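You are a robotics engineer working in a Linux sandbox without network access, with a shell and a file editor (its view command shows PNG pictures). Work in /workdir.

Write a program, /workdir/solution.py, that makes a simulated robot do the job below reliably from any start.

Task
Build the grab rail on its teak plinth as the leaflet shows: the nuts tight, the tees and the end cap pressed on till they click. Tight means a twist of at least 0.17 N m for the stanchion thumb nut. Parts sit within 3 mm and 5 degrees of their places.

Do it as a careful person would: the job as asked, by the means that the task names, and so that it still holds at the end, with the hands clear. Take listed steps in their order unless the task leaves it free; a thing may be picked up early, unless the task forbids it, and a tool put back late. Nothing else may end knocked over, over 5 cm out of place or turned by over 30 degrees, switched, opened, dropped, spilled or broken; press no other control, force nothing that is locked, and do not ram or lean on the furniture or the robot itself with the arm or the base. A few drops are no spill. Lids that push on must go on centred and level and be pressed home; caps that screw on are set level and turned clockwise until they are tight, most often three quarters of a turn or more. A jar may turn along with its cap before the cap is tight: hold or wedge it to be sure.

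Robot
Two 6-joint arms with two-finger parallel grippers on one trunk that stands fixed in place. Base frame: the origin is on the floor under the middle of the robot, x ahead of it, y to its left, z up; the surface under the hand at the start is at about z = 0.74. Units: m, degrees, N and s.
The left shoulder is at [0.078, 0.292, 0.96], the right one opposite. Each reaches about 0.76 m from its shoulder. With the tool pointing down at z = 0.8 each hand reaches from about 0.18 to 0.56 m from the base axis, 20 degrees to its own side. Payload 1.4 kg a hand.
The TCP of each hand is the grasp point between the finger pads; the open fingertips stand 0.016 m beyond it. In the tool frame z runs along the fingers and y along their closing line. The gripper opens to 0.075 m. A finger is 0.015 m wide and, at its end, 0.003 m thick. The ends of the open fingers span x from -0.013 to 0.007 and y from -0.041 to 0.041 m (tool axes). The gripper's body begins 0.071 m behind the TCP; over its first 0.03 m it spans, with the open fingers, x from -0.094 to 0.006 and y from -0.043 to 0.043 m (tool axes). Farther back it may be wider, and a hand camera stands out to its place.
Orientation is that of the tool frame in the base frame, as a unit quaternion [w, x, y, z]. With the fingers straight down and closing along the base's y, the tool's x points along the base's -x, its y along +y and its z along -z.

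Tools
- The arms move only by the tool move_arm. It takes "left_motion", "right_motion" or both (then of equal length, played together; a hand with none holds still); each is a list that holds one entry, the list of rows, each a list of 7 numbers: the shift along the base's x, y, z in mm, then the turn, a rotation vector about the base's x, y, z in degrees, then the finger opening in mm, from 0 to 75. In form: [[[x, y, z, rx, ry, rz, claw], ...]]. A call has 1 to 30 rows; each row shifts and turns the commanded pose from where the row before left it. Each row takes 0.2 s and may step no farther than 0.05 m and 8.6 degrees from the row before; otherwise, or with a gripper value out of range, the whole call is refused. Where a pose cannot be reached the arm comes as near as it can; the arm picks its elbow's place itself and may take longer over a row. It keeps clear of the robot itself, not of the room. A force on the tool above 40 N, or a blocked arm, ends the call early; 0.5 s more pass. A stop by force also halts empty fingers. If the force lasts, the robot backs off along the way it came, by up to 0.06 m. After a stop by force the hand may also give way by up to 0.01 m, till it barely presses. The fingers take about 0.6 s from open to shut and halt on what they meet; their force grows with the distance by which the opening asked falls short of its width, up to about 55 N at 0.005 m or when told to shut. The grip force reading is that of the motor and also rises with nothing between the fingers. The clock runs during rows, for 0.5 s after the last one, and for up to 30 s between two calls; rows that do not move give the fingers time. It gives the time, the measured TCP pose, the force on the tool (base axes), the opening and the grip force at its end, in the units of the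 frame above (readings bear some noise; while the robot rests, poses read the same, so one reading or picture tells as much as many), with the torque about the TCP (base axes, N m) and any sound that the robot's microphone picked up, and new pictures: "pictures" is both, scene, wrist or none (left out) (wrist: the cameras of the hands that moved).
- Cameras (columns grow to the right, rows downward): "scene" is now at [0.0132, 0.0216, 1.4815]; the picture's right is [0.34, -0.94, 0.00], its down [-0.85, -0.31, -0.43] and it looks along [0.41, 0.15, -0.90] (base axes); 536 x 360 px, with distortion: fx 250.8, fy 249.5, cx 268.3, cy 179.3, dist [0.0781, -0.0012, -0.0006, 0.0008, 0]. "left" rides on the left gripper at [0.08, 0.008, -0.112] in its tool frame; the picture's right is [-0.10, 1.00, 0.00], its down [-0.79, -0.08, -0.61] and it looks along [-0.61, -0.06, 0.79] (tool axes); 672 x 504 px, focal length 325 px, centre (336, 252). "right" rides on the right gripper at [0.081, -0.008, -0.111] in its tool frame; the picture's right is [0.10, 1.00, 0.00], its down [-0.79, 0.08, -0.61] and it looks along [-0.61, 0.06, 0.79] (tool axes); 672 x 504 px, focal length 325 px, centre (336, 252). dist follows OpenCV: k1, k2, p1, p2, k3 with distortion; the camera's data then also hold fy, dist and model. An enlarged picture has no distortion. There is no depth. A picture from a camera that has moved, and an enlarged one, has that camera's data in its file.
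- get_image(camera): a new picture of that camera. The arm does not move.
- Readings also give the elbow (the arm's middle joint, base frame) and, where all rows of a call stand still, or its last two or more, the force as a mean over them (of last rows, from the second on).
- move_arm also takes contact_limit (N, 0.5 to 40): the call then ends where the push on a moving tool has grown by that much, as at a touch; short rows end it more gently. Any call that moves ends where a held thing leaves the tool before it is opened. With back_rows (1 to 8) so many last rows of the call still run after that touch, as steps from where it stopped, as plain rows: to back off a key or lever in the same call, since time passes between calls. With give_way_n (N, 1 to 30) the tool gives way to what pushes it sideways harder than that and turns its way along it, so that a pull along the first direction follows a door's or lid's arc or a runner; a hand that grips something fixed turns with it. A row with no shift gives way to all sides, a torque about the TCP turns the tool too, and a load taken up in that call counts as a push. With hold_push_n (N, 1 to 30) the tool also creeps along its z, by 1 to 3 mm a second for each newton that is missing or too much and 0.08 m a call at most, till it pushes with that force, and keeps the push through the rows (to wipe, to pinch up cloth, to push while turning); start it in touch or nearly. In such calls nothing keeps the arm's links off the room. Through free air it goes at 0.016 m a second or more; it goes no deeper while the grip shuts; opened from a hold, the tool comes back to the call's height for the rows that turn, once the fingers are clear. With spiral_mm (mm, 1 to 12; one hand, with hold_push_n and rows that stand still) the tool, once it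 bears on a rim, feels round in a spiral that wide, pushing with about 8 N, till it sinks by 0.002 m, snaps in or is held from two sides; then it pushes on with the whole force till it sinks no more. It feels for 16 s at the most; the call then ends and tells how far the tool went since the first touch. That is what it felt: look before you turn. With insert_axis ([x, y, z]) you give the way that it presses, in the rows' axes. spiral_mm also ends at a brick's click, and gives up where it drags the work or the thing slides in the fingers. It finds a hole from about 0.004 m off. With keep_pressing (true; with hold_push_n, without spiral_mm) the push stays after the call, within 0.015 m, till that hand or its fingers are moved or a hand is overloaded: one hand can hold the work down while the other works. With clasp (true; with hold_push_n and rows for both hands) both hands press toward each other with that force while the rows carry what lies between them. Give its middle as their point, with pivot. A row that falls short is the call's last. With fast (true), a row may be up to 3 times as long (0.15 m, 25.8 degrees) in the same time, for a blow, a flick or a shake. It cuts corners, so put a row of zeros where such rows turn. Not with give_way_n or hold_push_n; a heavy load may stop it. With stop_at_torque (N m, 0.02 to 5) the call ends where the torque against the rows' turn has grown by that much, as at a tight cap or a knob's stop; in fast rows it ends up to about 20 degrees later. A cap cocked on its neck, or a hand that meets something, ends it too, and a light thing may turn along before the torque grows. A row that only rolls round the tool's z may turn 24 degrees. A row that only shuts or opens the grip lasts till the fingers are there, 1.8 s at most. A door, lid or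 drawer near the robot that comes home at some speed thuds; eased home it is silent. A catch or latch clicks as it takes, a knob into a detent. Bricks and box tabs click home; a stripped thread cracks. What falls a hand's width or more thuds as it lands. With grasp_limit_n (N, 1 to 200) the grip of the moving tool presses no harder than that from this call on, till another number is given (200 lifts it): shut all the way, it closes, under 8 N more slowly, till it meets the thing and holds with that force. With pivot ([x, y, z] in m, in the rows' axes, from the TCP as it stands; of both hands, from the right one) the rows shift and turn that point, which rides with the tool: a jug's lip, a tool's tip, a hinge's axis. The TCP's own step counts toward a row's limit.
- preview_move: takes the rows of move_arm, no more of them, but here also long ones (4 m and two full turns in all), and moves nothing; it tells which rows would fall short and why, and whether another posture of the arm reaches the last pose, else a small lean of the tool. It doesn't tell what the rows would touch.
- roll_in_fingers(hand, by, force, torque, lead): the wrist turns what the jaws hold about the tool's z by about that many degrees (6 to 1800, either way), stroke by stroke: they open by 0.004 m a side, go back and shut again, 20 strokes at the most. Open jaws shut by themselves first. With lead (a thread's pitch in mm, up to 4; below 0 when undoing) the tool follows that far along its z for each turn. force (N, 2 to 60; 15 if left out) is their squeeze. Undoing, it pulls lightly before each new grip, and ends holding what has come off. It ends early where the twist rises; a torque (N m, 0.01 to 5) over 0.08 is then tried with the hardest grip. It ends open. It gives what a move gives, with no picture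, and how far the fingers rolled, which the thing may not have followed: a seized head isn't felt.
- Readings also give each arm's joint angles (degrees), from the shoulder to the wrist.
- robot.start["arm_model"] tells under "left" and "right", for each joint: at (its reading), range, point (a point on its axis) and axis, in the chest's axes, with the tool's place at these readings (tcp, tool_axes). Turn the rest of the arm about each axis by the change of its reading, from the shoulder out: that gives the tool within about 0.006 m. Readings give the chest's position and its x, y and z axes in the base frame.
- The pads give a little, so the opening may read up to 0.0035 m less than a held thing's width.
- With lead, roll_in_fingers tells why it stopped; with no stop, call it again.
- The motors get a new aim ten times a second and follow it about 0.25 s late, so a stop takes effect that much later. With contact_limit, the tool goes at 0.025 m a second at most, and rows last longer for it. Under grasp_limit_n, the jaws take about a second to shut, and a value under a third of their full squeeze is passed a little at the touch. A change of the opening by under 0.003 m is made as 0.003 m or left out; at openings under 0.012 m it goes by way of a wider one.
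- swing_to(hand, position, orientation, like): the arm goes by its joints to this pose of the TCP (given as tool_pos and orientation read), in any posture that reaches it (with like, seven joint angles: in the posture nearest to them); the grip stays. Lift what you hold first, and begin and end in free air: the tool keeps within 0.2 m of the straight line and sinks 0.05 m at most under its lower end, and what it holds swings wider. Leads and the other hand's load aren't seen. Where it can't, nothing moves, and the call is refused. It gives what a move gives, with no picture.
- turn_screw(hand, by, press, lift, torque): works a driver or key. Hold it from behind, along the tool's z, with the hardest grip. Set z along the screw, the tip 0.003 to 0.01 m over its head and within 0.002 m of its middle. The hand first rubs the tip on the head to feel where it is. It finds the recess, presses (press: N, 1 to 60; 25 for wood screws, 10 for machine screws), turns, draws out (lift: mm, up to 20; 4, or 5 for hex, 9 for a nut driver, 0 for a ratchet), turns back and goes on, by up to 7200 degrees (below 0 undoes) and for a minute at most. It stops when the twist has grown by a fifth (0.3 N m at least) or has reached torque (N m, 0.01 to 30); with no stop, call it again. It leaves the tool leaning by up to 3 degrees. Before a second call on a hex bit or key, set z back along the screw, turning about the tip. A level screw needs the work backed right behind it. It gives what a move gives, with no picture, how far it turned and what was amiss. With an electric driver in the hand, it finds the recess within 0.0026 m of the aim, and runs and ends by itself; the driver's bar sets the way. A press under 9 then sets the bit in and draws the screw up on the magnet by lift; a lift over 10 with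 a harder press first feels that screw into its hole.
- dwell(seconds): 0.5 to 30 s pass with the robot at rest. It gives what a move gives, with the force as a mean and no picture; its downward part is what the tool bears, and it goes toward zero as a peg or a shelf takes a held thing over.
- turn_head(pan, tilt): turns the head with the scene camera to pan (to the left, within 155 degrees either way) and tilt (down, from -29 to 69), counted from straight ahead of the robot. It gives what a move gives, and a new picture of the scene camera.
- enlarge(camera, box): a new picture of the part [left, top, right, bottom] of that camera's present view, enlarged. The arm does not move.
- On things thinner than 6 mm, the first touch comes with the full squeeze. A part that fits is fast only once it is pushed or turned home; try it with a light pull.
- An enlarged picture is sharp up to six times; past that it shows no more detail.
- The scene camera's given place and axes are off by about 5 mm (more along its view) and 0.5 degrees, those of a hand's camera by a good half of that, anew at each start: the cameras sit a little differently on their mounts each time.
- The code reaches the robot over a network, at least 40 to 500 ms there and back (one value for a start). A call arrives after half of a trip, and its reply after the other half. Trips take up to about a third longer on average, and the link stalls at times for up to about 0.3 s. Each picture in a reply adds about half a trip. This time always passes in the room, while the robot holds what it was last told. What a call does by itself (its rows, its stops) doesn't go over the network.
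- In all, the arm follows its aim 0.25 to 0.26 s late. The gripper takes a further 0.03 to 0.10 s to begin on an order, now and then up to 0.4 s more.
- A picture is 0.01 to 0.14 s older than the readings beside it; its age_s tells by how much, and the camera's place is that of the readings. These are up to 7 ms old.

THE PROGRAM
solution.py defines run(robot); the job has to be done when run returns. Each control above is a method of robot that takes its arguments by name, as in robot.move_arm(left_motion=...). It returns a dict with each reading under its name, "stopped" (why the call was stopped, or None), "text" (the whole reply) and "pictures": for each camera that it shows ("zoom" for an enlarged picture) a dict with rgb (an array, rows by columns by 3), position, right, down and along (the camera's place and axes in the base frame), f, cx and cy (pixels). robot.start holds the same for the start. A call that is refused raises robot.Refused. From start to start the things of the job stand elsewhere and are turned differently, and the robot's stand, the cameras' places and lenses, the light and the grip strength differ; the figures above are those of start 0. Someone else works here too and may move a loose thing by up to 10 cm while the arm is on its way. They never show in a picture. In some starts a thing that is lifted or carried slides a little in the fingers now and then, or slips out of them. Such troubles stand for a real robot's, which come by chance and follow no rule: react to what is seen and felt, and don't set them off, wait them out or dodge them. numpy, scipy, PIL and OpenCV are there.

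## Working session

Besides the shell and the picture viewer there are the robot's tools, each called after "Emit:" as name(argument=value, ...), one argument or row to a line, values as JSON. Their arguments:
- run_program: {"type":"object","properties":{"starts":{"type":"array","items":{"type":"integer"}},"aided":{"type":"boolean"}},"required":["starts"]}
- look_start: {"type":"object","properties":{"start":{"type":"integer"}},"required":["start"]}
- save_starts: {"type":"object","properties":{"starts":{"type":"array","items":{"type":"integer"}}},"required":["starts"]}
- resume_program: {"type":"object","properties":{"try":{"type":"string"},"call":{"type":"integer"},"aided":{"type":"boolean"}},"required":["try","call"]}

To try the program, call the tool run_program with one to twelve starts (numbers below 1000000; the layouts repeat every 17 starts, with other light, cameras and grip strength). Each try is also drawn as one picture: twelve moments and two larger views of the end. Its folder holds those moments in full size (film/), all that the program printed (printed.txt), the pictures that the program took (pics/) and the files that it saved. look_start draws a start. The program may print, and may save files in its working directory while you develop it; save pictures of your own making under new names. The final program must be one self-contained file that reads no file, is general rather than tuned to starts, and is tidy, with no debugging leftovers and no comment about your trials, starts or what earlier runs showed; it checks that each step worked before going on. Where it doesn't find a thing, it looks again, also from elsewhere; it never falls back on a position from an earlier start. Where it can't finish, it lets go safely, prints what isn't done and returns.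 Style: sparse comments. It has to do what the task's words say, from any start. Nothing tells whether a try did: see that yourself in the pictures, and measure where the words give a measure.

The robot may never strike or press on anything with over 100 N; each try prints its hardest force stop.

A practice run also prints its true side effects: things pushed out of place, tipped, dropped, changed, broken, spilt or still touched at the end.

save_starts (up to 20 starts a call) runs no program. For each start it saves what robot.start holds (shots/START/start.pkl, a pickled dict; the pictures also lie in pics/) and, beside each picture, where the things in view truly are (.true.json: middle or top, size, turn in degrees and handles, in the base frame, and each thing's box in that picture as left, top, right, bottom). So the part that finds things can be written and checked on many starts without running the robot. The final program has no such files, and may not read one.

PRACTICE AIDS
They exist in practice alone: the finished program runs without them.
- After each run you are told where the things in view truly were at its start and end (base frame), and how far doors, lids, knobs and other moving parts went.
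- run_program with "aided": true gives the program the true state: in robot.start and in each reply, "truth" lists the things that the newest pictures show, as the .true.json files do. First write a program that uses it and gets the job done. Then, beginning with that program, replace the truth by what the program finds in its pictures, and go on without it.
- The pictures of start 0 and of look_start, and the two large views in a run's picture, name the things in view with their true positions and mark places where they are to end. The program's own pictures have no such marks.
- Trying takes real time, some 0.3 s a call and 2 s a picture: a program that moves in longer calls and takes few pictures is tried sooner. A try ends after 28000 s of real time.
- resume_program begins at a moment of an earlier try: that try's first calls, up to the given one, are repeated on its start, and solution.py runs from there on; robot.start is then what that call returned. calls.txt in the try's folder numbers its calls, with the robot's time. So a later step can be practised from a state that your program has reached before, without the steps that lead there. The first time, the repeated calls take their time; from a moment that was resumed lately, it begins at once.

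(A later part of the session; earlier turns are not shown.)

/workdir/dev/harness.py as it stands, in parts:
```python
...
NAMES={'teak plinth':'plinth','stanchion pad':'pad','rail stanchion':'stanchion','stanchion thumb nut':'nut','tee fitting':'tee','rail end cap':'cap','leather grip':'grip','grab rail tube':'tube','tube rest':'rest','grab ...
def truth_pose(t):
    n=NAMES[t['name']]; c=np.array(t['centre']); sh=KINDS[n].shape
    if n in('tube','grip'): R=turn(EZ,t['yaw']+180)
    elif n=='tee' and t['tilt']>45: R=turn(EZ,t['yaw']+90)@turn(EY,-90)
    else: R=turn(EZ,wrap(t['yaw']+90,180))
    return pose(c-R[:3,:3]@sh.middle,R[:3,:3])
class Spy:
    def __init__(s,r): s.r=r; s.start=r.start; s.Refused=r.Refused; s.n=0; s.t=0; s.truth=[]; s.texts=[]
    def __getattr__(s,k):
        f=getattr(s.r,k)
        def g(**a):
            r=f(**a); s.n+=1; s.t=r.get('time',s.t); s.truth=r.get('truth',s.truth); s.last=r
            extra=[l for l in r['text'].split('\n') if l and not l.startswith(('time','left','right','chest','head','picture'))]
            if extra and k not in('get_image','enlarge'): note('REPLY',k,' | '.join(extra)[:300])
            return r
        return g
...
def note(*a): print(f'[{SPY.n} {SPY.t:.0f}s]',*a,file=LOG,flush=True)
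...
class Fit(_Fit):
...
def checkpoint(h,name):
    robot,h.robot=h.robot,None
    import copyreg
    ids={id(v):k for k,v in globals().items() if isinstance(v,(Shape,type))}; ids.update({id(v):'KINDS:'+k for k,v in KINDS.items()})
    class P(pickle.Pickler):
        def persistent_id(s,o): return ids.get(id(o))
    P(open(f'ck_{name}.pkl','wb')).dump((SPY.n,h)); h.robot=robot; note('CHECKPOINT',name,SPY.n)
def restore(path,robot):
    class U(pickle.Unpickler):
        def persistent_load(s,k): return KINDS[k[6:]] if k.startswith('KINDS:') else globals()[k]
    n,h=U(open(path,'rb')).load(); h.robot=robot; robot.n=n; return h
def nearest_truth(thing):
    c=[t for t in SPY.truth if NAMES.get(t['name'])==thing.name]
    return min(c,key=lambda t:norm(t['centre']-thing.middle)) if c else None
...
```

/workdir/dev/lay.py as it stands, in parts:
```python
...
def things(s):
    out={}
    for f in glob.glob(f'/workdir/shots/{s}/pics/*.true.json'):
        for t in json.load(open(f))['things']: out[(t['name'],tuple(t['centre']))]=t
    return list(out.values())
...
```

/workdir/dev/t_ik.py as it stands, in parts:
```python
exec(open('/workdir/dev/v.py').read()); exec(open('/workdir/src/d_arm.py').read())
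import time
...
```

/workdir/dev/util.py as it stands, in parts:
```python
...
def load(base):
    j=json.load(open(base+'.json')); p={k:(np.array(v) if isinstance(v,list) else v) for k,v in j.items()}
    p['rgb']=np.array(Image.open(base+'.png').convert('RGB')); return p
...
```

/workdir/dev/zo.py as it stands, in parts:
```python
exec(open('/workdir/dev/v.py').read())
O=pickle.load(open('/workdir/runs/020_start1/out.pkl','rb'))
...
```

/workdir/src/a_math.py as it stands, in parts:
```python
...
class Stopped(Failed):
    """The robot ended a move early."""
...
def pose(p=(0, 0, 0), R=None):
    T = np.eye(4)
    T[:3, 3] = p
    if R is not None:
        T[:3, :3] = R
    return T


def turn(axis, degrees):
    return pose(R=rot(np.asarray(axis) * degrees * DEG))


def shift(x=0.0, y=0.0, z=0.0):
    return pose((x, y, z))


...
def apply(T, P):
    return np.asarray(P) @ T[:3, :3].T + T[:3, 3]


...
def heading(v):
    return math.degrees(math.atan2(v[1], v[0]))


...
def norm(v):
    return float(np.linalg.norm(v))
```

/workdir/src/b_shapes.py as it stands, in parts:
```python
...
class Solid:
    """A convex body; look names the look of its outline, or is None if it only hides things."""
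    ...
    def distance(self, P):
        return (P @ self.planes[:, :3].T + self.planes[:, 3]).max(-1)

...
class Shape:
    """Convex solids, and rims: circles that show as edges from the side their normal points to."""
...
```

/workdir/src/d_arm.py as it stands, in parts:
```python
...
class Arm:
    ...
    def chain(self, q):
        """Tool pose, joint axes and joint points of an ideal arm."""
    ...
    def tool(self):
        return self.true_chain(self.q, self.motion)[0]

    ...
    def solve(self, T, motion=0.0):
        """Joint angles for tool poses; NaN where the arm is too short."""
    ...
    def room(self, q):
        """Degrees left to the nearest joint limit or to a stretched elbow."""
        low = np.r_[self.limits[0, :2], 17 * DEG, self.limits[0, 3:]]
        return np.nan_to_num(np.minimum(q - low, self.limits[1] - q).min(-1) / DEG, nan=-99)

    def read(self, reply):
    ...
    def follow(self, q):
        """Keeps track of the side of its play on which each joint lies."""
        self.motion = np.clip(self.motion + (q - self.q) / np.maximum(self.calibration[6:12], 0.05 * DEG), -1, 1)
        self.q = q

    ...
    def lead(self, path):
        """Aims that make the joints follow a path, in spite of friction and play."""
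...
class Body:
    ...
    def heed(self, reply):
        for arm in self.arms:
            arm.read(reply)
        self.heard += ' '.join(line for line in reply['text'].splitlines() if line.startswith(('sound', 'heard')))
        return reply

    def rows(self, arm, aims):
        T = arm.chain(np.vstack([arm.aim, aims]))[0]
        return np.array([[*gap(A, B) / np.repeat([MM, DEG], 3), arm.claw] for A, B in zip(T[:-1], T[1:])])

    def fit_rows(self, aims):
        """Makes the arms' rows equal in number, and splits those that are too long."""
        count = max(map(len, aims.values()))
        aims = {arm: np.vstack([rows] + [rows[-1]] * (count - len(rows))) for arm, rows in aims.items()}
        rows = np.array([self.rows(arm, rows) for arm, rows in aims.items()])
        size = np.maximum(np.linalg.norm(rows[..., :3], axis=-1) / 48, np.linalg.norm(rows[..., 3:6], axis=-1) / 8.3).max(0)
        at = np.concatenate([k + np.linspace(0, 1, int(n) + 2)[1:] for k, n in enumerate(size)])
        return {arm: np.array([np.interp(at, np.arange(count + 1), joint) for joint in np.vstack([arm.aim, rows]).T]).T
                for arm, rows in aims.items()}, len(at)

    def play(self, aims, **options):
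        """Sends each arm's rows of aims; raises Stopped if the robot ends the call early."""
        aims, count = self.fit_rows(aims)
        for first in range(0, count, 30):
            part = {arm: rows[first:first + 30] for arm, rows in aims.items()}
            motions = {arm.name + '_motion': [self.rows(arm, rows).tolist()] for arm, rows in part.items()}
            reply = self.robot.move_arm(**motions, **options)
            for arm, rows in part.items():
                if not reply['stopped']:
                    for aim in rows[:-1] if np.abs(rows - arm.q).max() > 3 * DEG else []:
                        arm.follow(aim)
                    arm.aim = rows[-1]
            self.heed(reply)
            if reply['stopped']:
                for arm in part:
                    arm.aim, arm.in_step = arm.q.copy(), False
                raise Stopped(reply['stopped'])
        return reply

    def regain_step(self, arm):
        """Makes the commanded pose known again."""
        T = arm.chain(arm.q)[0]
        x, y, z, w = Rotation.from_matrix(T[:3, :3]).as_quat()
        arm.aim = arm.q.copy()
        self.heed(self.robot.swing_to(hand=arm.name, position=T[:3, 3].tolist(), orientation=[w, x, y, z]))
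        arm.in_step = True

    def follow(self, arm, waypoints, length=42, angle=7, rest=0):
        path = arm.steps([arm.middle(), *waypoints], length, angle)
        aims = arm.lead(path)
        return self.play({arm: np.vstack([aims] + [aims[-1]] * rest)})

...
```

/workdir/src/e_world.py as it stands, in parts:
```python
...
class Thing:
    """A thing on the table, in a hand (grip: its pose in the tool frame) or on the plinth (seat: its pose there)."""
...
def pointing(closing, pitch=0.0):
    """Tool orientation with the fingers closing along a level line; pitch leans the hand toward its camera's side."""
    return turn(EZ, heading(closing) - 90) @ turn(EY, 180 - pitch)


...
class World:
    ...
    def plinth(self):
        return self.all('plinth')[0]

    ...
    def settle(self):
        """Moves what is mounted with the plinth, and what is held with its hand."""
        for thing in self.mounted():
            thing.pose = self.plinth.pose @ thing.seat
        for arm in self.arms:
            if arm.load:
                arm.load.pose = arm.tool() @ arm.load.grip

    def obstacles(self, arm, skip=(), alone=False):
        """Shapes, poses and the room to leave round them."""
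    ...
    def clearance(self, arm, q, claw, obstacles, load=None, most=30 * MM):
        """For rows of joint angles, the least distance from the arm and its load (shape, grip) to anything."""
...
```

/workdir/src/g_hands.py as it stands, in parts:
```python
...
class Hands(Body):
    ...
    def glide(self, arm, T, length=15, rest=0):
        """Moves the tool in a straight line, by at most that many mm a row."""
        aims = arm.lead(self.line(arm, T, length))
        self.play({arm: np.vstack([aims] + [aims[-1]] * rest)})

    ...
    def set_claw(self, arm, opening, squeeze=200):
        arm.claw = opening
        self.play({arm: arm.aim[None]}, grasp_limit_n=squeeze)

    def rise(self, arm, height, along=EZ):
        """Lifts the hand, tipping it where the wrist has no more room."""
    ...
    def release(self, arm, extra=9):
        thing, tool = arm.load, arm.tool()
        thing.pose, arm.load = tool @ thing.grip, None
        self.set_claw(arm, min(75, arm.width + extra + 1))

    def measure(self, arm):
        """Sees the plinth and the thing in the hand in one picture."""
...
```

```bash
cd /workdir; grep -v "   fit" runs/025_start1/notes.txt | cut -c1-230
```

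```text
[169 0s] [[-148.  -88.    2.  -88.    2. -118.]
 [ 173.  118.  175.   88.  178.  118.]] [[ 221.     0.   124.6]
 [ 201.    -0.1   83.7]
 [ 201.    -0.  -180.3]
 [ -44.    -0.1 -240.3]
 [ -83.5   -0.1 -166.3]
 [ -44.     0.  -131. ]]
[173 262s] 0 err [-0.7 -0.3 -0.2] w 23.3 total 115 [ 4.8 -3.4 -0.8] -0.01 0.1 J6 -0.67 ((0.788, -131.0), ([0.355, 0.025, 0.763], -90.0))
[177 273s] 1 err [-1.   1.8 -1.6] w 23.5 total 229 [ 3.6 -2.4 -0.1] -0.05 0.07 J6 -0.55 ((0.787, 113.0), ([0.355, 0.025, 0.763], -90.0))
[181 283s] 2 err [-0.4  2.  -2.2] w 23.7 total 344 [ 3.7 -2.9  0.5] -0.07 0.1 J6 -0.66 ((0.787, -2.0), ([0.355, 0.025, 0.763], -90.0))
[185 294s] 3 err [ 0.5  1.3 -1.3] w 23.7 total 458 [ 4.7 -2.6  0.9] -0.04 0.09 J6 -0.71 ((0.787, -116.0), ([0.355, 0.025, 0.763], -90.0))
[190 306s] 4 err [ 0.9  2.  -2.5] w 23.3 total 572 [-0.1 -1.2  0.2] -0.03 0.1 J6 -0.73 ((0.786, 131.0), ([0.355, 0.025, 0.763], -90.0))
[194 316s] 5 err [ 1.1  2.6 -1.5] w 23.099999999999998 total 687 [ 0.3 -2.1  0.5] -0.03 0.08 J6 -0.80 ((0.786, 16.0), ([0.355, 0.025, 0.763], -90.0))
[198 327s] 6 err [ 0.8  2.7 -1.6] w 23.3 total 801 [ 4.  -2.6 -0.1] -0.01 0.1 J6 -0.88 ((0.786, -100.0), ([0.355, 0.025, 0.763], -90.0))
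[202 338s] 7 err [ 0.9  3.1 -2.4] w 23.5 total 915 [ 7. -5.  0.] -0.04 0.08 J6 -0.83 ((0.785, 145.0), ([0.355, 0.025, 0.763], -90.0))
[207 350s] 8 err [ 2.6  2.5 -2.1] w 23.7 total 1029 [ 2.5 -3.9 -0.5] -0.04 0.12 J6 -0.67 ((0.785, 30.0), ([0.355, 0.025, 0.763], -90.0))
[211 361s] 9 err [ 1.8  3.3 -2. ] w 23.5 total 1144 [ 3.8 -4.   0.2] -0.02 0.09 J6 -0.59 ((0.785, -85.0), ([0.355, 0.025, 0.763], -90.0))
[215 371s] 10 err [ 2.   4.7 -2.6] w 23.099999999999998 total 1258 [ 3.2 -4.5  0.7] -0.02 0.1 J6 -0.59 ((0.784, 162.0), ([0.355, 0.025, 0.763], -90.0))
[219 383s] 11 err [ 1.9  4.6 -2.2] w 23.099999999999998 total 1372 [-0.4 -2.3  0.3] -0.03 0.05 J6 -0.75 ((0.784, 47.0), ([0.355, 0.025, 0.763], -90.0))
[224 394s] 12 err [ 3.5  3.8 -2.7] w 23.3 total 1486 [ 5.4 -4.6 -0.2] 0.01 0.09 J6 -0.72 ((0.784, -66.0), ([0.355, 0.025, 0.763], -90.0))
[228 405s] 13 err [ 3.4  5.1 -2.9] w 23.3 total 1600 [ 4.  -4.5  0.2] -0.02 0.11 J6 -0.82 ((0.783, -178.0), ([0.355, 0.026, 0.763], -90.0))
[232 417s] 14 err [ 3.8  5.  -2.7] w 23.099999999999998 total 1714 [ 6.9 -4.6  0.5] -0.02 0.07 J6 -0.95 ((0.783, 68.0), ([0.355, 0.025, 0.763], -90.0))
[236 429s] 15 err [ 4.7  4.8 -2.6] w 23.099999999999998 total 1828 [-0.8 -3.7 -0.5] 0.0 0.14 J6 -0.94 ((0.783, -45.0), ([0.355, 0.025, 0.763], -90.0))
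[241 442s] 16 err [ 3.9  4.  -2.3] w 23.099999999999998 total 1941 [ 0.2 -2.  -0.3] -0.05 0.18 J6 -1.66 ((0.783, -159.0), ([0.355, 0.025, 0.763], -90.0))
[245 454s] 17 err [ 2.2  3.4 -1.7] w 23.7 total 2054 [ 2.6 -4.5 -0.3] -0.07 0.12 J6 -1.46 ((0.782, 94.0), ([0.355, 0.025, 0.763], -90.0))
[249 465s] 18 err [ 7.9  5.6 -1.2] w 0.0 total 2168 [ 5.8 -2.6 -0.1] -0.06 0.05 J6 0.21 ((0.782, 97.0), ([0.355, 0.025, 0.763], -90.0))
[253 476s] 19 err [ 8.   5.6 -0.9] w 0.0 total 2282 [ 1.1 -0.4  0.8] -0.06 0.08 J6 0.26 ((0.782, 70.0), ([0.355, 0.025, 0.763], -90.0))
[258 489s] 20 err [ 4.9  3.5 -1.6] w 23.099999999999998 total 2394 [ 0.2 -2.4  0.7] 0.0 0.2 J6 -1.80 ((0.782, -77.0), ([0.355, 0.025, 0.763], -90.0))
[262 500s] 21 err [ 9.1  6.4 -0.9] w 0.0 total 2508 [ 4.3 -2.7 -0.4] -0.03 0.07 J6 0.12 ((0.782, -76.0), ([0.355, 0.025, 0.763], -90.0))
[266 514s] 22 err [ 3.5  3.5 -1.4] w 23.099999999999998 total 2620 [-2.2 -3.8  1.9] -0.02 0.36 J6 -2.61 ((0.781, 173.0), ([0.355, 0.025, 0.763], -90.0))
[270 522s] REPLY move_arm stopped in row 4 (left hand): the held thing left the tool; the commanded pose is now the measured one
[270 522s] 23 err [ 9.6  5.8 -1.3] w 20.799999999999997 total 2634 [-1.1  2.   0.3] -0.1 0.05 J6 0.00 ((0.782, -176.0), ([0.355, 0.025, 0.763], -90.0))
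[270 522s] CHECKPOINT tight 270
```

```bash
cd /workdir
cat > dev/p5.py <<'E'
import glob
for _f in sorted(glob.glob('/workdir/src/*.py'))+['/workdir/dev/harness.py']: exec(compile(open(_f).read(),_f,'exec'))
def run(robot):
    global SPY
    SPY=robot=Spy(robot); h=restore('/workdir/runs/021_start1/ck_on.pkl',robot)
    a=h.left; nut=a.load
    h.release(a); nut.seat=shift(.05,.1,.041); z=41; h.rise(a,20*MM); z=62
    def at(yaw): return h.world.plinth.pose@shift(.05,.1,(z+9)*MM)@turn(EZ,yaw)@pointing(EY)@shift(0,0,-10*MM)
    def arc(y0,y1,step): return a.lead(a.solve(np.array([at(y) for y in np.linspace(y0,y1,math.ceil(abs(y1-y0)/step)+1)[1:]])))
    for mode in ('plain','torque','claw'):
        h.regain_step(a)
        for k in range(5):
            h.play({a:arc(55,-60,8)},**(dict(stop_at_torque=0.3) if mode=='torque' else {}))
            if mode=='claw': h.set_claw(a,20); h.set_claw(a,32)
            h.play({a:arc(-60,55,8)})
            note(mode,k,gap(at(55),a.tool())[:3]/MM,np.round((a.aim-a.q)/DEG*100))
E
cp dev/p5.py solution.py
```

```text
(no output)
```

Emit:
resume_program(
  try="021_start1",
  call=169,
)

```text
start 1: the program ran to its end; ended at 395 s after 45 calls; force stops 0; side effects: none; picture: runs/026_start1/film.png
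truly, at the start (base frame, m): teak plinth middle [0.355, 0.025, 0.763], turned -90.0 degrees; stanchion pad middle [0.345, 0.222, 0.744], turned -91.0 degrees; rail stanchion middle [0.341, 0.292, 0.773], turned -84.0 degrees; stanchion pad middle [0.324, -0.204, 0.744], turned -103.0 degrees; rail stanchion middle [0.338, -0.282, 0.773], turned -93.0 degrees; leather grip middle [0.532, 0.015, 0.769], turned 176.0 degrees; grab rail tube middle [0.475, 0.027, 0.764], turned 176.0 degrees; tee fitting middle [0.57, 0.338, 0.755], turned 41.0 degrees; tee fitting middle [0.445, -0.162, 0.755], turned -105.0 degrees; stanchion thumb nut middle [0.445, 0.344, 0.747], turned -58.0 degrees; stanchion thumb nut middle [0.653, 0.214, 0.747], turned -174.0 degrees; stanchion thumb nut middle [0.565, -0.311, 0.747], turned 158.0 degrees; stanchion thumb nut middle [0.548, -0.124, 0.747], turned -65.0 degrees; rail end cap middle [0.442, -0.264, 0.753], turned 65.0 degrees; tube rest middle [0.504, 0.017, 0.755], turned -94.0 degrees; teal vinyl pleat middle [0.29, -0.418, 0.756], turned 0.0 degrees
truly, at the end (base frame, m): teak plinth middle [0.355, 0.025, 0.763], turned -90.0 degrees; stanchion pad middle [0.354, 0.125, 0.767], turned -90.0 degrees; rail stanchion middle [0.355, 0.125, 0.804], turned -90.0 degrees; stanchion pad middle [0.354, -0.075, 0.767], turned -90.0 degrees; rail stanchion middle [0.356, -0.074, 0.804], turned -90.0 degrees; leather grip middle [0.532, 0.015, 0.769], turned 176.0 degrees; grab rail tube middle [0.475, 0.027, 0.764], turned 176.0 degrees; tee fitting middle [0.57, 0.338, 0.755], turned 41.0 degrees; tee fitting middle [0.445, -0.162, 0.755], turned -105.0 degrees; stanchion thumb nut middle [0.405, 0.125, 0.788], turned -16.0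 degrees; stanchion thumb nut middle [0.653, 0.214, 0.747], turned -174.0 degrees; stanchion thumb nut middle [0.565, -0.311, 0.747], turned 158.0 degrees; stanchion thumb nut middle [0.548, -0.124, 0.747], turned -65.0 degrees; rail end cap middle [0.442, -0.264, 0.753], turned 65.0 degrees; tube rest middle [0.504, 0.017, 0.755], turned -94.0 degrees; grab rail leaflet middle [0.693, -0.063, 0.873], turned -90.0 degrees
```

```bash
cd /workdir; d=$(ls -d runs/* | tail -1); echo $d; grep -v "   fit" $d/notes.txt | cut -c1-200
```

```text
runs/026_start1
[174 266s] plain 0 [-1.2 -0.2 -1.1] [-26. -87.  53. -49. -12.  47.]
[176 274s] plain 1 [-1.2  0.4 -1. ] [-15. -85.  50. -51.  -6.  58.]
[178 282s] plain 2 [-1.  -0.2 -1.1] [-27. -80.  43. -35. -19.  46.]
[180 290s] plain 3 [-1.   0.1 -0.4] [-19. -59.  23. -22. -11.  37.]
[182 298s] plain 4 [-0.5  0.4 -0.3] [-11. -57.  23. -18. -11.  26.]
[185 308s] torque 0 [-1.1  0.1 -1.1] [-18. -87.  49. -50.   0.  28.]
[187 316s] torque 1 [-0.7 -0.1 -1.3] [-21. -98.  64. -48. -12.  52.]
[189 324s] torque 2 [-0.8  0.3 -0.7] [-13. -77.  45. -38.  -1.  57.]
[191 332s] torque 3 [-1.2 -0.2 -1.3] [-26. -77.  30. -23. -15.  29.]
[193 340s] torque 4 [-0.8  0.1 -1.2] [-17. -98.  65. -54.   0.  56.]
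[198 352s] claw 0 [-0.8  0.3 -1.7] [ -22. -100.   61.  -48.  -26.   48.]
[202 363s] claw 1 [-1.1  0.3 -1.5] [-15. -77.  23. -17.  -1.  28.]
[206 374s] claw 2 [-0.9  0.3 -1.2] [-15. -89.  52. -48.  -1.  39.]
[210 384s] claw 3 [-0.5  0.3 -0.8] [-14. -78.  45. -36. -13.  25.]
[214 395s] claw 4 [-0.5  1.  -1.2] [ -6. -82.  41. -30. -16.  60.]
```

```bash
cd /workdir; cat > dev/off.py <<'E'
# offline world from a saved start
exec(open('/workdir/dev/v.py').read())
sys.path.insert(0,'/workdir/dev'); from lay import things as lay_things
_h=open('/workdir/dev/harness.py').read(); exec(_h[_h.index('NAMES='):_h.index('class Spy')])
def note(*a): pass
class Dummy:
    def __init__(s,st): s.start=st
def offline(s):
    st=pickle.load(open(f'/workdir/shots/{s}/start.pkl','rb')); h=Hands(Dummy(st))
    T={}
    for k in (s,s+17):
        for t in lay_things(k): T[t['name'],tuple(np.round(t['centre'],2))]=t
    h.world.things=[Thing(NAMES[t['name']],truth_pose(t)) for t in T.values() if t['name'] in NAMES]
    for t in T.values():
        if t['name'].startswith(('teal','blue')):
            c=np.array(t['centre'])[:2]-(.085*t['name'].startswith('blue'),0); h.world.corner=c-(.07,-.813)
            h.world.clutter=[Shape([Solid(box((c[0]/MM-35,c[0]/MM+205),(c[1]/MM-88,c[1]/MM+88),(740,778)))])]
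    if not h.world.all('rest'): h.world.things.append(Thing('rest',h.world.all('grip')[0].pose@shift(-.029,0,-.029)))
    if not h.world.all('leaflet'): h.world.things.append(Thing('leaflet',h.world.all('rest')[0].pose@shift(.2,.04,0)))
    for a in h.arms: a.q=PARK.copy(); a.aim=PARK.copy(); a.width=75
    return h
def mount(h,names):
    for name,z in (('pad',23),('stanchion',31),('tee',114.5)):
        if name in names:
            h.world.things=[t for t in h.world.things if t.name!=name]
            for side in SIDES:
                t=Thing(name,FLAT); t.seat=shift(0,side*.1,z*MM); h.world.things.append(t)
    h.world.settle()
E
cat > dev/win.py <<'E'
exec(open('/workdir/dev/off.py').read())
def window(h,a,stud,pitch,lean=0):
    yaws=np.arange(-270,271,3); obs=h.world.obstacles(a,[t for t in h.world.all('nut')],alone=True)
    T=np.array([h.world.plinth.pose@shift(*stud,43.5*MM)@turn(EY,lean)@turn(EZ,y)@pointing(EY,pitch)@shift(0,0,-10*MM) for y in yaws])
    q=a.solve(T); ok=a.room(q)>3
    c=np.full(len(q),-1.); 
    if ok.any(): c[ok]=h.world.clearance(a,q[ok]+0,32,[(s,shift(z=-3*MM)@P if s is not ROBOT_PLATE else P,r) for s,P,r in obs],most=8*MM)
    ok=c>2.5*MM; best=(0,0); run=0
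    for i,o in enumerate(ok):
        run=run+1 if o else 0
        if run>best[0]: best=(run,yaws[i])
    return max(0,best[0]-1)*3,best[1]
for s in [int(x) for x in sys.argv[2:]]:
  for push in eval(sys.argv[1]):
    h=offline(s); h.world.plinth.pose=shift(push*MM)@h.world.plinth.pose; mount(h,('pad','stanchion'))
    o=f'{s:2d} +{push} '
    for stud in ((.05,.1),(.05,-.1),(-.05,.1),(-.05,-.1)):
        o+='| x%.0f '%(apply(h.world.plinth.pose,(*stud,0))[0]/MM)
        for a in h.arms:
            w0=window(h,a,stud,0); w=max((window(h,a,stud,p),p) for p in ((15,30,45) if stud[0]<0 else (0,)))
            o+=f'{a.name[0]}:{w0[0]}@{w0[1]}'+(f'/{w[0][0]}p{w[1]} ' if stud[0]<0 else ' ')
    print(o)
E
time python3 dev/win.py "(0,)" 0 1 2 3 4 5 6 7 8 9 10 11 12 13 14 15 16
```

```text
 0 +0 | x399 l:204@102 r:0@0 | x389 l:186@84 r:171@102 | x299 l:57@-78/78p30 r:0@0/72p30 | x289 l:87@-78/69p30 r:99@177/63p30 
 1 +0 | x405 l:195@93 r:0@-66 | x405 l:54@72 r:189@102 | x305 l:78@-78/84p30 r:90@177/81p30 | x305 l:96@-78/84p30 r:84@162/81p30 
 2 +0 | x293 l:198@96 r:0@0 | x314 l:168@66 r:177@102 | x194 l:0@0/0p45 r:0@0/0p45 | x215 l:18@-78/3p15 r:6@84/3p15 
 3 +0 | x391 l:204@102 r:0@0 | x370 l:180@78 r:171@102 | x292 l:63@-78/75p30 r:6@-171/63p30 | x271 l:57@-78/60p30 r:69@147/48p30 
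 4 +0 | x306 l:204@102 r:0@0 | x271 l:177@75 r:156@102 | x207 l:0@0/0p45 r:0@0/0p45 | x172 l:0@0/0p45 r:0@0/0p45 
 5 +0 | x470 l:204@102 r:0@0 | x463 l:189@87 r:24@-51 | x371 l:51@-78/198p30 r:0@0/0p45 | x364 l:78@-78/168p30 r:90@168/156p30 
 6 +0 | x326 l:192@90 r:9@-54 | x347 l:165@63 r:183@102 | x227 l:24@-78/30p15 r:0@-270/33p30 | x248 l:42@-78/36p30 r:30@108/48p30 
 7 +0 | x491 l:204@102 r:0@0 | x466 l:0@0 r:186@102 | x392 l:63@-78/186p30 r:6@-183/117p30 | x367 l:84@-78/165p30 r:87@165/162p30 
 8 +0 | x369 l:201@99 r:0@0 | x369 l:174@72 r:180@102 | x269 l:60@-78/54p30 r:9@-177/54p30 | x269 l:60@-78/54p30 r:60@138/54p30 
 9 +0 | x310 l:198@96 r:18@-36 | x306 l:168@66 r:174@102 | x210 l:0@0/0p45 r:0@0/0p45 | x206 l:0@0/0p45 r:0@0/0p45 
10 +0 | x446 l:204@102 r:0@0 | x442 l:186@84 r:54@-21 | x346 l:54@-78/192p30 r:0@0/60p30 | x342 l:84@-78/162p30 r:93@171/156p30 
11 +0 | x262 l:93@-9 r:0@0 | x272 l:165@63 r:168@102 | x162 l:0@0/0p45 r:0@0/0p45 | x172 l:0@0/0p45 r:0@0/0p45 
12 +0 | x429 l:198@96 r:0@0 | x433 l:51@75 r:189@102 | x329 l:75@-78/174p30 r:39@-183/135p30 | x333 l:93@-78/153p30 r:84@162/165p30 
13 +0 | x286 l:201@99 r:6@-45 | x286 l:168@66 r:168@102 | x186 l:0@0/0p45 r:0@0/0p45 | x186 l:0@0/0p45 r:0@0/0p45 
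14 +0 | x401 l:204@102 r:0@0 | x405 l:183@81 r:177@102 | x301 l:60@-78/78p30 r:0@0/78p30 | x305 l:90@-78/81p30 r:93@171/81p30 
15 +0 | x453 l:204@102 r:0@0 | x467 l:183@81 r:24@-57 | x353 l:60@-78/186p30 r:0@0/54p30 | x367 l:87@-78/162p30 r:84@162/162p30 
16 +0 | x368 l:183@81 r:174@102 | x378 l:24@63 r:195@102 | x268 l:60@-78/51p30 r:54@132/57p30 | x278 l:105@-78/57p30 r:78@156/63p30 
real	0m36.184s
user	1m9.621s
sys	0m1.883s
```

```bash
cd /workdir; cat > dev/win2.py <<'E'
exec(open('/workdir/dev/win.py').read().split('for s in [int')[0].replace("turn(EY,lean)@turn(EZ,y)@pointing","turn(EZ,y)@turn(EX,lean)@pointing").replace("-270,271,3","-200,201,4").replace("-1)*3","-1)*4"))
for s in (11,13):
  h=offline(s); P=h.world.plinth.pose; mount(h,('pad','stanchion')); h.world.things=[t for t in h.world.things if t.name in('plinth','pad','stanchion','leaflet')]
  for x in (170,185,200,215,230,245):
    h.world.plinth.pose=shift((x+50)*MM,P[1,3],TABLE)
    o=f'{s:2d} x{x} '
    for stud in ((-.05,.1),(-.05,-.1)):
        o+='| '
        for leans in ((0,),(-12,12)):
          W=sorted([(window(h,a,stud,p,l),a.name[0],p,l) for a in h.arms for p in (-45,-35,-20,0,20,35,50) for l in leans],reverse=True)[:2]
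          o+=' '.join(f'{w[1]}{w[0][0]}@{w[0][1]}p{w[2]}l{w[3]}' for w in W)+' ; '
    print(o,flush=True)
for s in range(17):
    h=offline(s); P=h.world.plinth; R=h.world.all('rest')[0]
    d=min(min(sol.distance(apply(inv(t.pose),apply(P.pose,PLINTH.skin))).min() for sol in t.shape.solids) for t in (R,h.world.all('tube')[0]))
    print(s,'x %.0f gap %.0f yaw %.0f restyaw %.0f'%(P.pose[0,3]/MM,d/MM,heading(P.pose[:3,0]),heading(R.pose[:3,0])),end='; ')
E
time python3 dev/win2.py
```

```text
11 x170 | l0@68p-45l0 r0@0p50l0 ; r0@0p50l12 r0@0p50l-12 ; | r0@0p50l0 r0@0p35l0 ; r0@0p50l12 r0@0p50l-12 ; 
11 x185 | l8@76p-45l0 r0@0p50l0 ; r0@0p50l12 r0@0p50l-12 ; | r0@0p50l0 r0@0p35l0 ; r0@0p50l12 r0@0p50l-12 ; 
11 x200 | l12@80p-45l0 l4@-72p-35l0 ; r0@0p50l12 r0@0p50l-12 ; | r0@0p50l0 r0@0p35l0 ; r0@0p50l12 r0@0p50l-12 ; 
11 x215 | l20@88p-45l0 l16@-72p-35l0 ; r0@0p50l12 r0@0p50l-12 ; | r12@88p0l0 l12@-76p0l0 ; r0@0p50l12 r0@0p50l-12 ; 
11 x230 | r36@104p20l0 r32@104p35l0 ; r0@0p50l12 r0@0p50l-12 ; | r36@104p20l0 r32@104p35l0 ; r0@0p50l12 r0@0p50l-12 ; 
11 x245 | l56@-48p35l0 r52@104p35l0 ; r0@0p50l12 r0@0p50l-12 ; | l56@-48p35l0 r52@104p35l0 ; r0@0p50l12 r0@0p50l-12 ; 
13 x170 | r0@0p50l0 r0@0p35l0 ; r0@0p50l12 r0@0p50l-12 ; | r0@0p50l0 r0@0p35l0 ; r0@0p50l12 r0@0p50l-12 ; 
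13 x185 | r0@0p50l0 r0@0p35l0 ; r0@0p50l12 r0@0p50l-12 ; | r0@0p50l0 r0@0p35l0 ; r0@0p50l12 r0@0p50l-12 ; 
13 x200 | l4@-72p-35l0 r0@0p50l0 ; r0@0p50l12 r0@0p50l-12 ; | r0@0p50l0 r0@0p35l0 ; r0@0p50l12 r0@0p50l-12 ; 
13 x215 | l16@-72p-35l0 l12@-76p0l0 ; r0@0p50l12 r0@0p50l-12 ; | r12@88p0l0 l12@-76p0l0 ; r0@0p50l12 r0@0p50l-12 ; 
13 x230 | l36@-68p20l0 r32@104p35l0 ; r0@0p50l12 r0@0p50l-12 ; | l36@-68p20l0 r32@104p35l0 ; r0@0p50l12 r0@0p50l-12 ; 
13 x245 | r56@104p35l0 l36@-68p20l0 ; r0@0p50l12 r0@0p50l-12 ; | r56@104p35l0 l56@-48p35l0 ; r0@0p50l12 r0@0p50l-12 ; 
0 x 344 gap 30 yaw -3 restyaw -6; 1 x 355 gap 16 yaw 0 restyaw -4; 2 x 254 gap 24 yaw 6 restyaw 1; 3 x 331 gap 32 yaw -6 restyaw 1; 4 x 239 gap 44 yaw -10 restyaw -2; 5 x 417 gap 16 yaw -2 restyaw 3; 6 x 287 gap 25 yaw 6 restyaw -4; 7 x 429 gap 26 yaw -7 restyaw -1; 8 x 319 gap 18 yaw 0 restyaw 0; 9 x 258 gap 27 yaw -1 restyaw 0; 10 x 394 gap 45 yaw -1 restyaw 2; 11 x 217 gap 38 yaw 3 restyaw 8; 12 x 381 gap 24 yaw 1 restyaw -6; 13 x 236 gap 18 yaw 0 restyaw 9; 14 x 353 gap 33 yaw 1 restyaw -1; 15 x 410 gap 23 yaw 4 restyaw -2; 16 x 323 gap 19 yaw 3 restyaw -8; 
real	0m55.747s
user	1m47.310s
sys	0m2.849s
```

```bash
cd /workdir; python3 - <<'E'
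p='src/d_arm.py'; s=open(p).read()
old=s[s.index('    def rows(self'):s.index('    def regain_step')]
new='''    def rows(self, arm, aims):
        T = arm.chain(np.vstack([arm.aim, aims[:, :6]]))[0]
        return np.c_[[gap(A, B) / np.repeat([MM, DEG], 3) for A, B in zip(T[:-1], T[1:])], aims[:, 6]]

    def fit_rows(self, aims, stride):
        """Gives the arms' rows an opening, makes them equal in number, and splits those that are too long."""
        count = max(map(len, aims.values()))
        aims = {arm: np.vstack([rows] + [rows[-1]] * (count - len(rows))) for arm, rows in aims.items()}
        aims = {arm: rows if rows.shape[1] > 6 else np.c_[rows, [arm.claw] * count] for arm, rows in aims.items()}
        rows = np.array([self.rows(arm, rows) for arm, rows in aims.items()]) / stride
        size = np.maximum(np.linalg.norm(rows[..., :3], axis=-1) / 48, np.linalg.norm(rows[..., 3:6], axis=-1) / 8.3).max(0)
        at = np.concatenate([k + np.linspace(0, 1, int(n) + 2)[1:] for k, n in enumerate(size)])
        return {arm: np.array([np.interp(at, np.arange(count + 1), column) for column in np.vstack([[*arm.aim, rows[0, 6]], rows]).T]).T
                for arm, rows in aims.items()}, len(at)

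    def play(self, aims, **options):
        """Sends each arm's rows of aims (six angles, perhaps an opening); raises Stopped if the robot ends the call early."""
        aims, count = self.fit_rows(aims, 3 if options.get('fast') else 1)
        for first in range(0, count, 30):
            part = {arm: rows[first:first + 30] for arm, rows in aims.items()}
            reply = self.robot.move_arm(**{arm.name + '_motion': [self.rows(arm, rows).tolist()] for arm, rows in part.items()}, **options)
            for arm, rows in part.items():
                arm.claw = rows[-1, 6]
                if not reply['stopped']:
                    for aim in rows[:-1, :6] if np.abs(rows[:, :6] - arm.q).max() > 3 * DEG else []:
                        arm.follow(aim)
                    arm.aim = rows[-1, :6]
            self.heed(reply)
            if reply['stopped']:
                for arm in part:
                    arm.aim, arm.in_step = arm.q.copy(), False
                raise Stopped(reply['stopped'])
        return reply

'''
s=s.replace(old,new)
open(p,'w').write(s)
E
cat > dev/p5.py <<'E'
import glob
for _f in sorted(glob.glob('/workdir/src/*.py'))+['/workdir/dev/harness.py']: exec(compile(open(_f).read(),_f,'exec'))
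def tr(h,thing):
    t=nearest_truth(thing); P=nearest_truth(h.world.plinth); return t and (t['centre'][2],t['yaw']),P and (P['centre'][:2],P['yaw'])
def run(robot):
    global SPY
    SPY=robot=Spy(robot); h=restore('/workdir/runs/021_start1/ck_on.pkl',robot)
    a=h.left; nut=a.load
    h.release(a); nut.seat=shift(.05,.1,.041); z=41; total=0; trim=np.zeros(3)
    def at(yaw): return h.world.plinth.pose@shift(.05,.1,(z+9)*MM)@turn(EZ,yaw)@pointing(EY)@shift(2*MM,0,-10*MM)
    def arc(y0,y1,step): return a.solve(np.array([shift(*trim)@at(y) for y in np.linspace(y0,y1,math.ceil(abs(y1-y0)/step)+1)[1:]]))
    h.glide(a,at(65),3)
    for k in range(16):
        A,B=arc(65,-65,13),arc(-65,65,13); L=a.lead(np.vstack([A,B])); n=len(A)
        rows=np.vstack([[*a.aim,0],np.c_[L[:n],[0]*n],[*L[n-1],33],np.c_[L[n:],[33]*n]])
        h.play({a:rows},fast=True,grasp_limit_n=200); total+=130
        e=gap(at(65),a.tool())[:3]; trim-=.6*e
        note(k,'err',e/MM,'trim',trim/MM,total,tr(h,nut))
        z=max(34.5,41-total/360); nut.seat=shift(.05,.1,z*MM)
        if k%5==4: h.measure(a)
    checkpoint(h,'near')
    y=65; h.set_claw(a,0)
    for k in range(60):
        step=12 if k<12 else 6
        if y-step<-65:
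            h.set_claw(a,33); h.play({a:a.lead(arc(y,65,8))}); y=65; trim-=.6*gap(at(65),a.tool())[:3]; h.set_claw(a,0)
        h.play({a:a.lead(arc(y,y-step,4))}); y-=step
        note('T',y,'tq %.2f'%a.torque[2],'J6 %.2f'%((a.aim-a.q)[5]/DEG),a.force,'%.1f'%a.width,tr(h,nut),h.heard)
        if a.torque[2]>1.3 or 'crack' in SPY.last['text']: break
E
cp dev/p5.py solution.py
```

```text
(no output)
```

Emit:
resume_program(
  try="021_start1",
  call=169,
  aided=true,
)

```text
start 1: the program ran to its end; ended at 452 s after 91 calls; force stops 0; side effects: wj rail nut0 is still touched; picture: runs/027_start1/film.png
truly, at the start (base frame, m): teak plinth middle [0.355, 0.025, 0.763], turned -90.0 degrees; stanchion pad middle [0.345, 0.222, 0.744], turned -91.0 degrees; rail stanchion middle [0.341, 0.292, 0.773], turned -84.0 degrees; stanchion pad middle [0.324, -0.204, 0.744], turned -103.0 degrees; rail stanchion middle [0.338, -0.282, 0.773], turned -93.0 degrees; leather grip middle [0.532, 0.015, 0.769], turned 176.0 degrees; grab rail tube middle [0.475, 0.027, 0.764], turned 176.0 degrees; tee fitting middle [0.57, 0.338, 0.755], turned 41.0 degrees; tee fitting middle [0.445, -0.162, 0.755], turned -105.0 degrees; stanchion thumb nut middle [0.445, 0.344, 0.747], turned -58.0 degrees; stanchion thumb nut middle [0.653, 0.214, 0.747], turned -174.0 degrees; stanchion thumb nut middle [0.565, -0.311, 0.747], turned 158.0 degrees; stanchion thumb nut middle [0.548, -0.124, 0.747], turned -65.0 degrees; rail end cap middle [0.442, -0.264, 0.753], turned 65.0 degrees; tube rest middle [0.504, 0.017, 0.755], turned -94.0 degrees; teal vinyl pleat middle [0.29, -0.418, 0.756], turned 0.0 degrees
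truly, at the end (base frame, m): teak plinth middle [0.355, 0.025, 0.763], turned -90.0 degrees; stanchion pad middle [0.354, 0.125, 0.767], turned -90.0 degrees; rail stanchion middle [0.355, 0.125, 0.804], turned -90.0 degrees; stanchion pad middle [0.354, -0.075, 0.767], turned -90.0 degrees; rail stanchion middle [0.356, -0.074, 0.804], turned -90.0 degrees; leather grip middle [0.532, 0.015, 0.769], turned 176.0 degrees; grab rail tube middle [0.475, 0.027, 0.764], turned 176.0 degrees; tee fitting middle [0.57, 0.338, 0.755], turned 41.0 degrees; tee fitting middle [0.445, -0.162, 0.755], turned -105.0 degrees; stanchion thumb nut middle [0.405, 0.125, 0.782], turned -49.0 degrees; stanchion thumb nut middle [0.653, 0.214, 0.747], turned -174.0 degrees; stanchion thumb nut middle [0.565, -0.311, 0.747], turned 158.0 degrees; stanchion thumb nut middle [0.548, -0.124, 0.747], turned -65.0 degrees; rail end cap middle [0.442, -0.264, 0.753], turned 65.0 degrees; tube rest middle [0.504, 0.017, 0.755], turned -94.0 degrees; grab rail leaflet middle [0.693, -0.063, 0.873], turned -90.0 degrees
```

```bash
cd /workdir; d=$(ls -d runs/* | tail -1); echo $d; grep -v "   fit" $d/notes.txt | cut -c1-150
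```

```text
runs/027_start1
[172 262s] 0 err [-1.3  0.1 -1.2] trim [ 0.8 -0.1  0.7] 130 ((0.788, -134.0), ([0.355, 0.025], -90.0))
[173 268s] 1 err [ 0.5  1.8 -0.3] trim [ 0.5 -1.1  0.9] 260 ((0.787, 105.0), ([0.355, 0.025], -90.0))
[174 274s] 2 err [-1.1 -1.3 -0.1] trim [ 1.1 -0.4  0.9] 390 ((0.787, -16.0), ([0.355, 0.025], -90.0))
[175 279s] 3 err [-0.1  1.3 -0.1] trim [ 1.2 -1.1  1. ] 520 ((0.787, -134.0), ([0.355, 0.025], -90.0))
[176 285s] 4 err [ 0.5 -0.9  0.2] trim [ 0.9 -0.6  0.9] 650 ((0.786, 104.0), ([0.355, 0.025], -90.0))
[178 291s] 5 err [0.5 1.1 0.1] trim [ 0.6 -1.2  0.9] 780 ((0.786, -13.0), ([0.355, 0.025], -90.0))
[179 297s] 6 err [ 0.1 -1.6  0.2] trim [ 0.6 -0.3  0.8] 910 ((0.786, -137.0), ([0.355, 0.025], -90.0))
[180 303s] 7 err [ 0.7  1.7 -0.4] trim [ 0.1 -1.3  1. ] 1040 ((0.785, 103.0), ([0.355, 0.025], -90.0))
[181 308s] 8 err [-0.4 -1.2 -0.1] trim [ 0.4 -0.5  1.1] 1170 ((0.785, -18.0), ([0.355, 0.025], -90.0))
[182 314s] 9 err [ 1.   1.  -0.1] trim [-0.2 -1.1  1.1] 1300 ((0.785, -140.0), ([0.355, 0.025], -90.0))
[184 320s] 10 err [-0.2 -1.5 -0.2] trim [-0.1 -0.2  1.2] 1430 ((0.784, 102.0), ([0.355, 0.025], -90.0))
[185 326s] 11 err [ 0.1  0.8 -0.1] trim [-0.1 -0.7  1.3] 1560 ((0.784, -16.0), ([0.355, 0.025], -90.0))
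[186 332s] 12 err [-0.1 -1.3  0.7] trim [-0.1  0.1  0.8] 1690 ((0.784, -144.0), ([0.355, 0.025], -90.0))
[187 337s] 13 err [0.6 0.9 0.2] trim [-0.4 -0.4  0.7] 1820 ((0.783, 92.0), ([0.355, 0.025], -90.0))
[188 343s] 14 err [-0.6 -0.7 -0.2] trim [-0.1 -0.   0.8] 1950 ((0.783, -31.0), ([0.355, 0.025], -90.0))
[190 350s] 15 err [ 0.7  1.1 -0.4] trim [-0.5 -0.7  1.1] 2080 ((0.783, -151.0), ([0.355, 0.025], -90.0))
[190 350s] CHECKPOINT near 190
[192 352s] T 53 tq 0.07 J6 -0.55 [-3.8  3.1 -0.7] 23.5 ((0.782, -163.0), ([0.355, 0.025], -90.0)) 
[193 354s] T 41 tq 0.07 J6 -0.58 [-4.3  2.7  0.9] 23.5 ((0.782, -175.0), ([0.355, 0.025], -90.0)) 
[194 356s] T 29 tq 0.10 J6 -0.48 [-3.3  3.   0.6] 23.5 ((0.782, 172.0), ([0.355, 0.025], -90.0)) 
[195 357s] T 17 tq 0.07 J6 -0.53 [-4.4  2.1  0.2] 23.5 ((0.782, 160.0), ([0.355, 0.025], -90.0)) 
[196 358s] T 5 tq 0.10 J6 -0.43 [-5.   2.3  0.8] 23.5 ((0.782, 148.0), ([0.355, 0.025], -90.0)) 
[197 360s] T -7 tq 0.05 J6 -0.60 [-2.6  1.5 -0.2] 23.5 ((0.782, 136.0), ([0.355, 0.025], -90.0)) 
[198 361s] T -19 tq 0.06 J6 -0.62 [-4.8  2.5  0.4] 23.5 ((0.782, 123.0), ([0.355, 0.025], -90.0)) 
[199 363s] T -31 tq 0.06 J6 -0.46 [ 4.5 -1.3 -0.4] 23.5 ((0.782, 111.0), ([0.355, 0.025], -90.0)) 
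[200 364s] T -43 tq 0.08 J6 -0.75 [ 5.4 -2.4  0.2] 23.5 ((0.782, 99.0), ([0.355, 0.025], -90.0)) 
[201 366s] T -55 tq 0.09 J6 -0.75 [ 3.1 -2.1  0.1] 23.5 ((0.782, 87.0), ([0.355, 0.025], -90.0)) 
[205 374s] T 53 tq 0.07 J6 -0.24 [-5.7  2.  -0.5] 23.5 ((0.782, 75.0), ([0.355, 0.025], -90.0)) 
[206 376s] T 41 tq 0.09 J6 -0.45 [-0.2 -0.2 -0.8] 23.5 ((0.782, 63.0), ([0.355, 0.025], -90.0)) 
[207 377s] T 35 tq 0.08 J6 -0.64 [-3.6  0.8  0.1] 23.5 ((0.782, 57.0), ([0.355, 0.025], -90.0)) 
[208 378s] T 29 tq 0.12 J6 -0.50 [0.3 0.6 0.6] 23.5 ((0.782, 51.0), ([0.355, 0.025], -90.0)) 
[209 379s] T 23 tq 0.08 J6 -0.46 [-6.   1.3 -0.2] 23.5 ((0.782, 44.0), ([0.355, 0.025], -90.0)) 
[210 381s] T 17 tq 0.04 J6 -0.60 [-5.8  2.4  0.2] 23.5 ((0.782, 38.0), ([0.355, 0.025], -90.0)) 
[211 382s] T 11 tq 0.06 J6 -0.40 [-5.   2.4  0.3] 23.5 ((0.782, 32.0), ([0.355, 0.025], -90.0)) 
[212 383s] T 5 tq 0.04 J6 -0.29 [ 0.2  1.5 -0.2] 23.5 ((0.782, 25.0), ([0.355, 0.025], -90.0)) 
[213 384s] T -1 tq 0.07 J6 -0.78 [-4.5  2.1 -0.4] 23.5 ((0.782, 20.0), ([0.355, 0.025], -90.0)) 
[214 386s] T -7 tq 0.10 J6 -0.60 [-4.2  2.1 -0.3] 23.5 ((0.782, 13.0), ([0.355, 0.025], -90.0)) 
[215 387s] T -13 tq 0.11 J6 -0.52 [-5.7  3.2  1. ] 23.5 ((0.782, 7.0), ([0.355, 0.025], -90.0)) 
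[216 388s] T -19 tq 0.09 J6 -0.62 [-2.6  2.8  0.6] 23.5 ((0.782, 1.0), ([0.355, 0.025], -90.0)) 
[217 390s] T -25 tq 0.10 J6 -0.77 [-2.6  2.  -2.6] 23.5 ((0.782, -5.0), ([0.355, 0.025], -90.0)) 
[218 391s] T -31 tq 0.16 J6 -1.06 [ 0.6 -0.1 -0.2] 23.5 ((0.782, -10.0), ([0.355, 0.025], -90.0)) 
[219 392s] T -37 tq 0.21 J6 -1.64 [ 4.  -0.3 -0.6] 23.5 ((0.782, -16.0), ([0.355, 0.025], -90.0)) 
[220 394s] T -43 tq 0.27 J6 -2.14 [2.2 0.  0.2] 23.5 ((0.782, -21.0), ([0.355, 0.025], -90.0)) 
[221 395s] T -49 tq 0.40 J6 -2.43 [ 3.2 -1.5  0.7] 23.5 ((0.782, -27.0), ([0.355, 0.025], -90.0)) 
[222 396s] T -55 tq 0.43 J6 -3.12 [ 4.5 -2.5  0.4] 23.5 ((0.782, -32.0), ([0.355, 0.025], -90.0)) 
[223 397s] T -61 tq 0.56 J6 -3.55 [ 4.4 -2.1  0.3] 23.5 ((0.782, -37.0), ([0.355, 0.025], -90.0)) 
[227 406s] T 59 tq 0.65 J6 -3.29 [-7.7  1.2 -0.6] 23.3 ((0.782, -39.0), ([0.355, 0.025], -90.0)) 
[228 407s] T 53 tq 0.66 J6 -3.88 [-6.   2.6  0. ] 23.5 ((0.782, -41.0), ([0.355, 0.025], -90.0)) 
[229 408s] T 47 tq 0.46 J6 -2.86 [-4.3  2.2 -0.1] 23.7 ((0.782, -42.0), ([0.355, 0.025], -90.0)) 
[230 409s] T 41 tq 0.29 J6 -1.91 [-4.8  1.8 -0.2] 23.5 ((0.782, -42.0), ([0.355, 0.025], -90.0)) 
[231 410s] T 35 tq 0.26 J6 -1.46 [-4.1  2.5  0.8] 23.3 ((0.782, -42.0), ([0.355, 0.025], -90.0)) 
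[232 412s] T 29 tq 0.47 J6 -2.74 [-4.1  3.2  0.2] 23.1 ((0.782, -42.0), ([0.355, 0.025], -90.0)) 
[233 413s] T 23 tq 0.64 J6 -4.31 [-4.4  3.2 -0.3] 23.3 ((0.782, -43.0), ([0.355, 0.025], -90.0)) 
[234 414s] T 17 tq 0.48 J6 -3.16 [-4.3  2.2 -0.2] 23.7 ((0.782, -43.0), ([0.355, 0.025], -90.0)) 
[235 416s] T 11 tq 0.40 J6 -2.26 [-4.2  0.9  0.1] 23.7 ((0.782, -44.0), ([0.355, 0.025], -90.0)) 
[236 417s] T 5 tq 0.20 J6 -1.32 [-0.2  0.7 -0.9] 23.3 ((0.782, -44.0), ([0.355, 0.025], -90.0)) 
[237 418s] T -1 tq 0.39 J6 -2.27 [-4.9  2.5  0.9] 23.1 ((0.782, -44.0), ([0.355, 0.025], -90.0)) 
[238 420s] T -7 tq 0.68 J6 -3.73 [-7.9  3.4  0.2] 23.3 ((0.782, -44.0), ([0.355, 0.025], -90.0)) 
[239 421s] T -13 tq 0.56 J6 -3.43 [-5.1  3.6  0.1] 23.5 ((0.782, -45.0), ([0.355, 0.025], -90.0)) 
[240 422s] T -19 tq 0.38 J6 -2.48 [-0.1 -0.3 -0.6] 23.7 ((0.782, -45.0), ([0.355, 0.025], -90.0)) 
[241 424s] T -25 tq 0.23 J6 -1.56 [-1.3  0.6 -1.9] 23.5 ((0.782, -45.0), ([0.355, 0.025], -90.0)) 
[242 425s] T -31 tq 0.31 J6 -1.86 [1.6 1.2 0.4] 23.1 ((0.782, -45.0), ([0.355, 0.025], -90.0)) 
[243 426s] T -37 tq 0.61 J6 -3.69 [ 2.8 -0.6 -0.3] 23.1 ((0.782, -46.0), ([0.355, 0.025], -90.0)) 
[244 428s] T -43 tq 0.60 J6 -3.97 [ 5.  -2.4 -0.1] 23.5 ((0.782, -46.0), ([0.355, 0.025], -90.0)) 
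[245 429s] T -49 tq 0.45 J6 -2.61 [ 2.9 -1.  -0.2] 23.7 ((0.782, -46.0), ([0.355, 0.025], -90.0)) 
[246 430s] T -55 tq 0.26 J6 -1.55 [ 3.3 -1.7  0.3] 23.5 ((0.782, -47.0), ([0.355, 0.025], -90.0)) 
[247 431s] T -61 tq 0.24 J6 -1.71 [ 2.9 -2.2  1.3] 23.1 ((0.782, -47.0), ([0.355, 0.025], -90.0)) 
[251 440s] T 59 tq 0.35 J6 -1.54 [-2.8  0.3 -0.5] 23.1 ((0.782, -47.0), ([0.355, 0.025], -90.0)) 
[252 441s] T 53 tq 0.55 J6 -3.23 [-5.1  3.   0.8] 23.1 ((0.782, -47.0), ([0.355, 0.025], -90.0)) 
[253 442s] T 47 tq 0.60 J6 -3.51 [-3.7  2.1  0.3] 23.5 ((0.782, -47.0), ([0.355, 0.025], -90.0)) 
[254 443s] T 41 tq 0.47 J6 -2.54 [-7.5  2.8  0.1] 23.7 ((0.782, -48.0), ([0.355, 0.025], -90.0)) 
[255 445s] T 35 tq 0.33 J6 -1.85 [-6.1  2.9 -0.6] 23.5 ((0.782, -48.0), ([0.355, 0.025], -90.0)) 
[256 446s] T 29 tq 0.26 J6 -1.13 [-7.2  4.7  0. ] 23.3 ((0.782, -48.0), ([0.355, 0.025], -90.0)) 
[257 447s] T 23 tq 0.48 J6 -2.84 [-4.   2.6  0.3] 23.1 ((0.782, -48.0), ([0.355, 0.025], -90.0)) 
[258 449s] T 17 tq 0.66 J6 -4.01 [-4.9  2.3  0.1] 23.3 ((0.782, -49.0), ([0.355, 0.025], -90.0)) 
[259 450s] T 11 tq 0.53 J6 -3.20 [-4.9  3.5  0.5] 23.7 ((0.782, -49.0), ([0.355, 0.025], -90.0)) 
[260 451s] T 5 tq 0.33 J6 -1.87 [-7.   4.4  0.6] 23.7 ((0.782, -49.0), ([0.355, 0.025], -90.0)) 
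```

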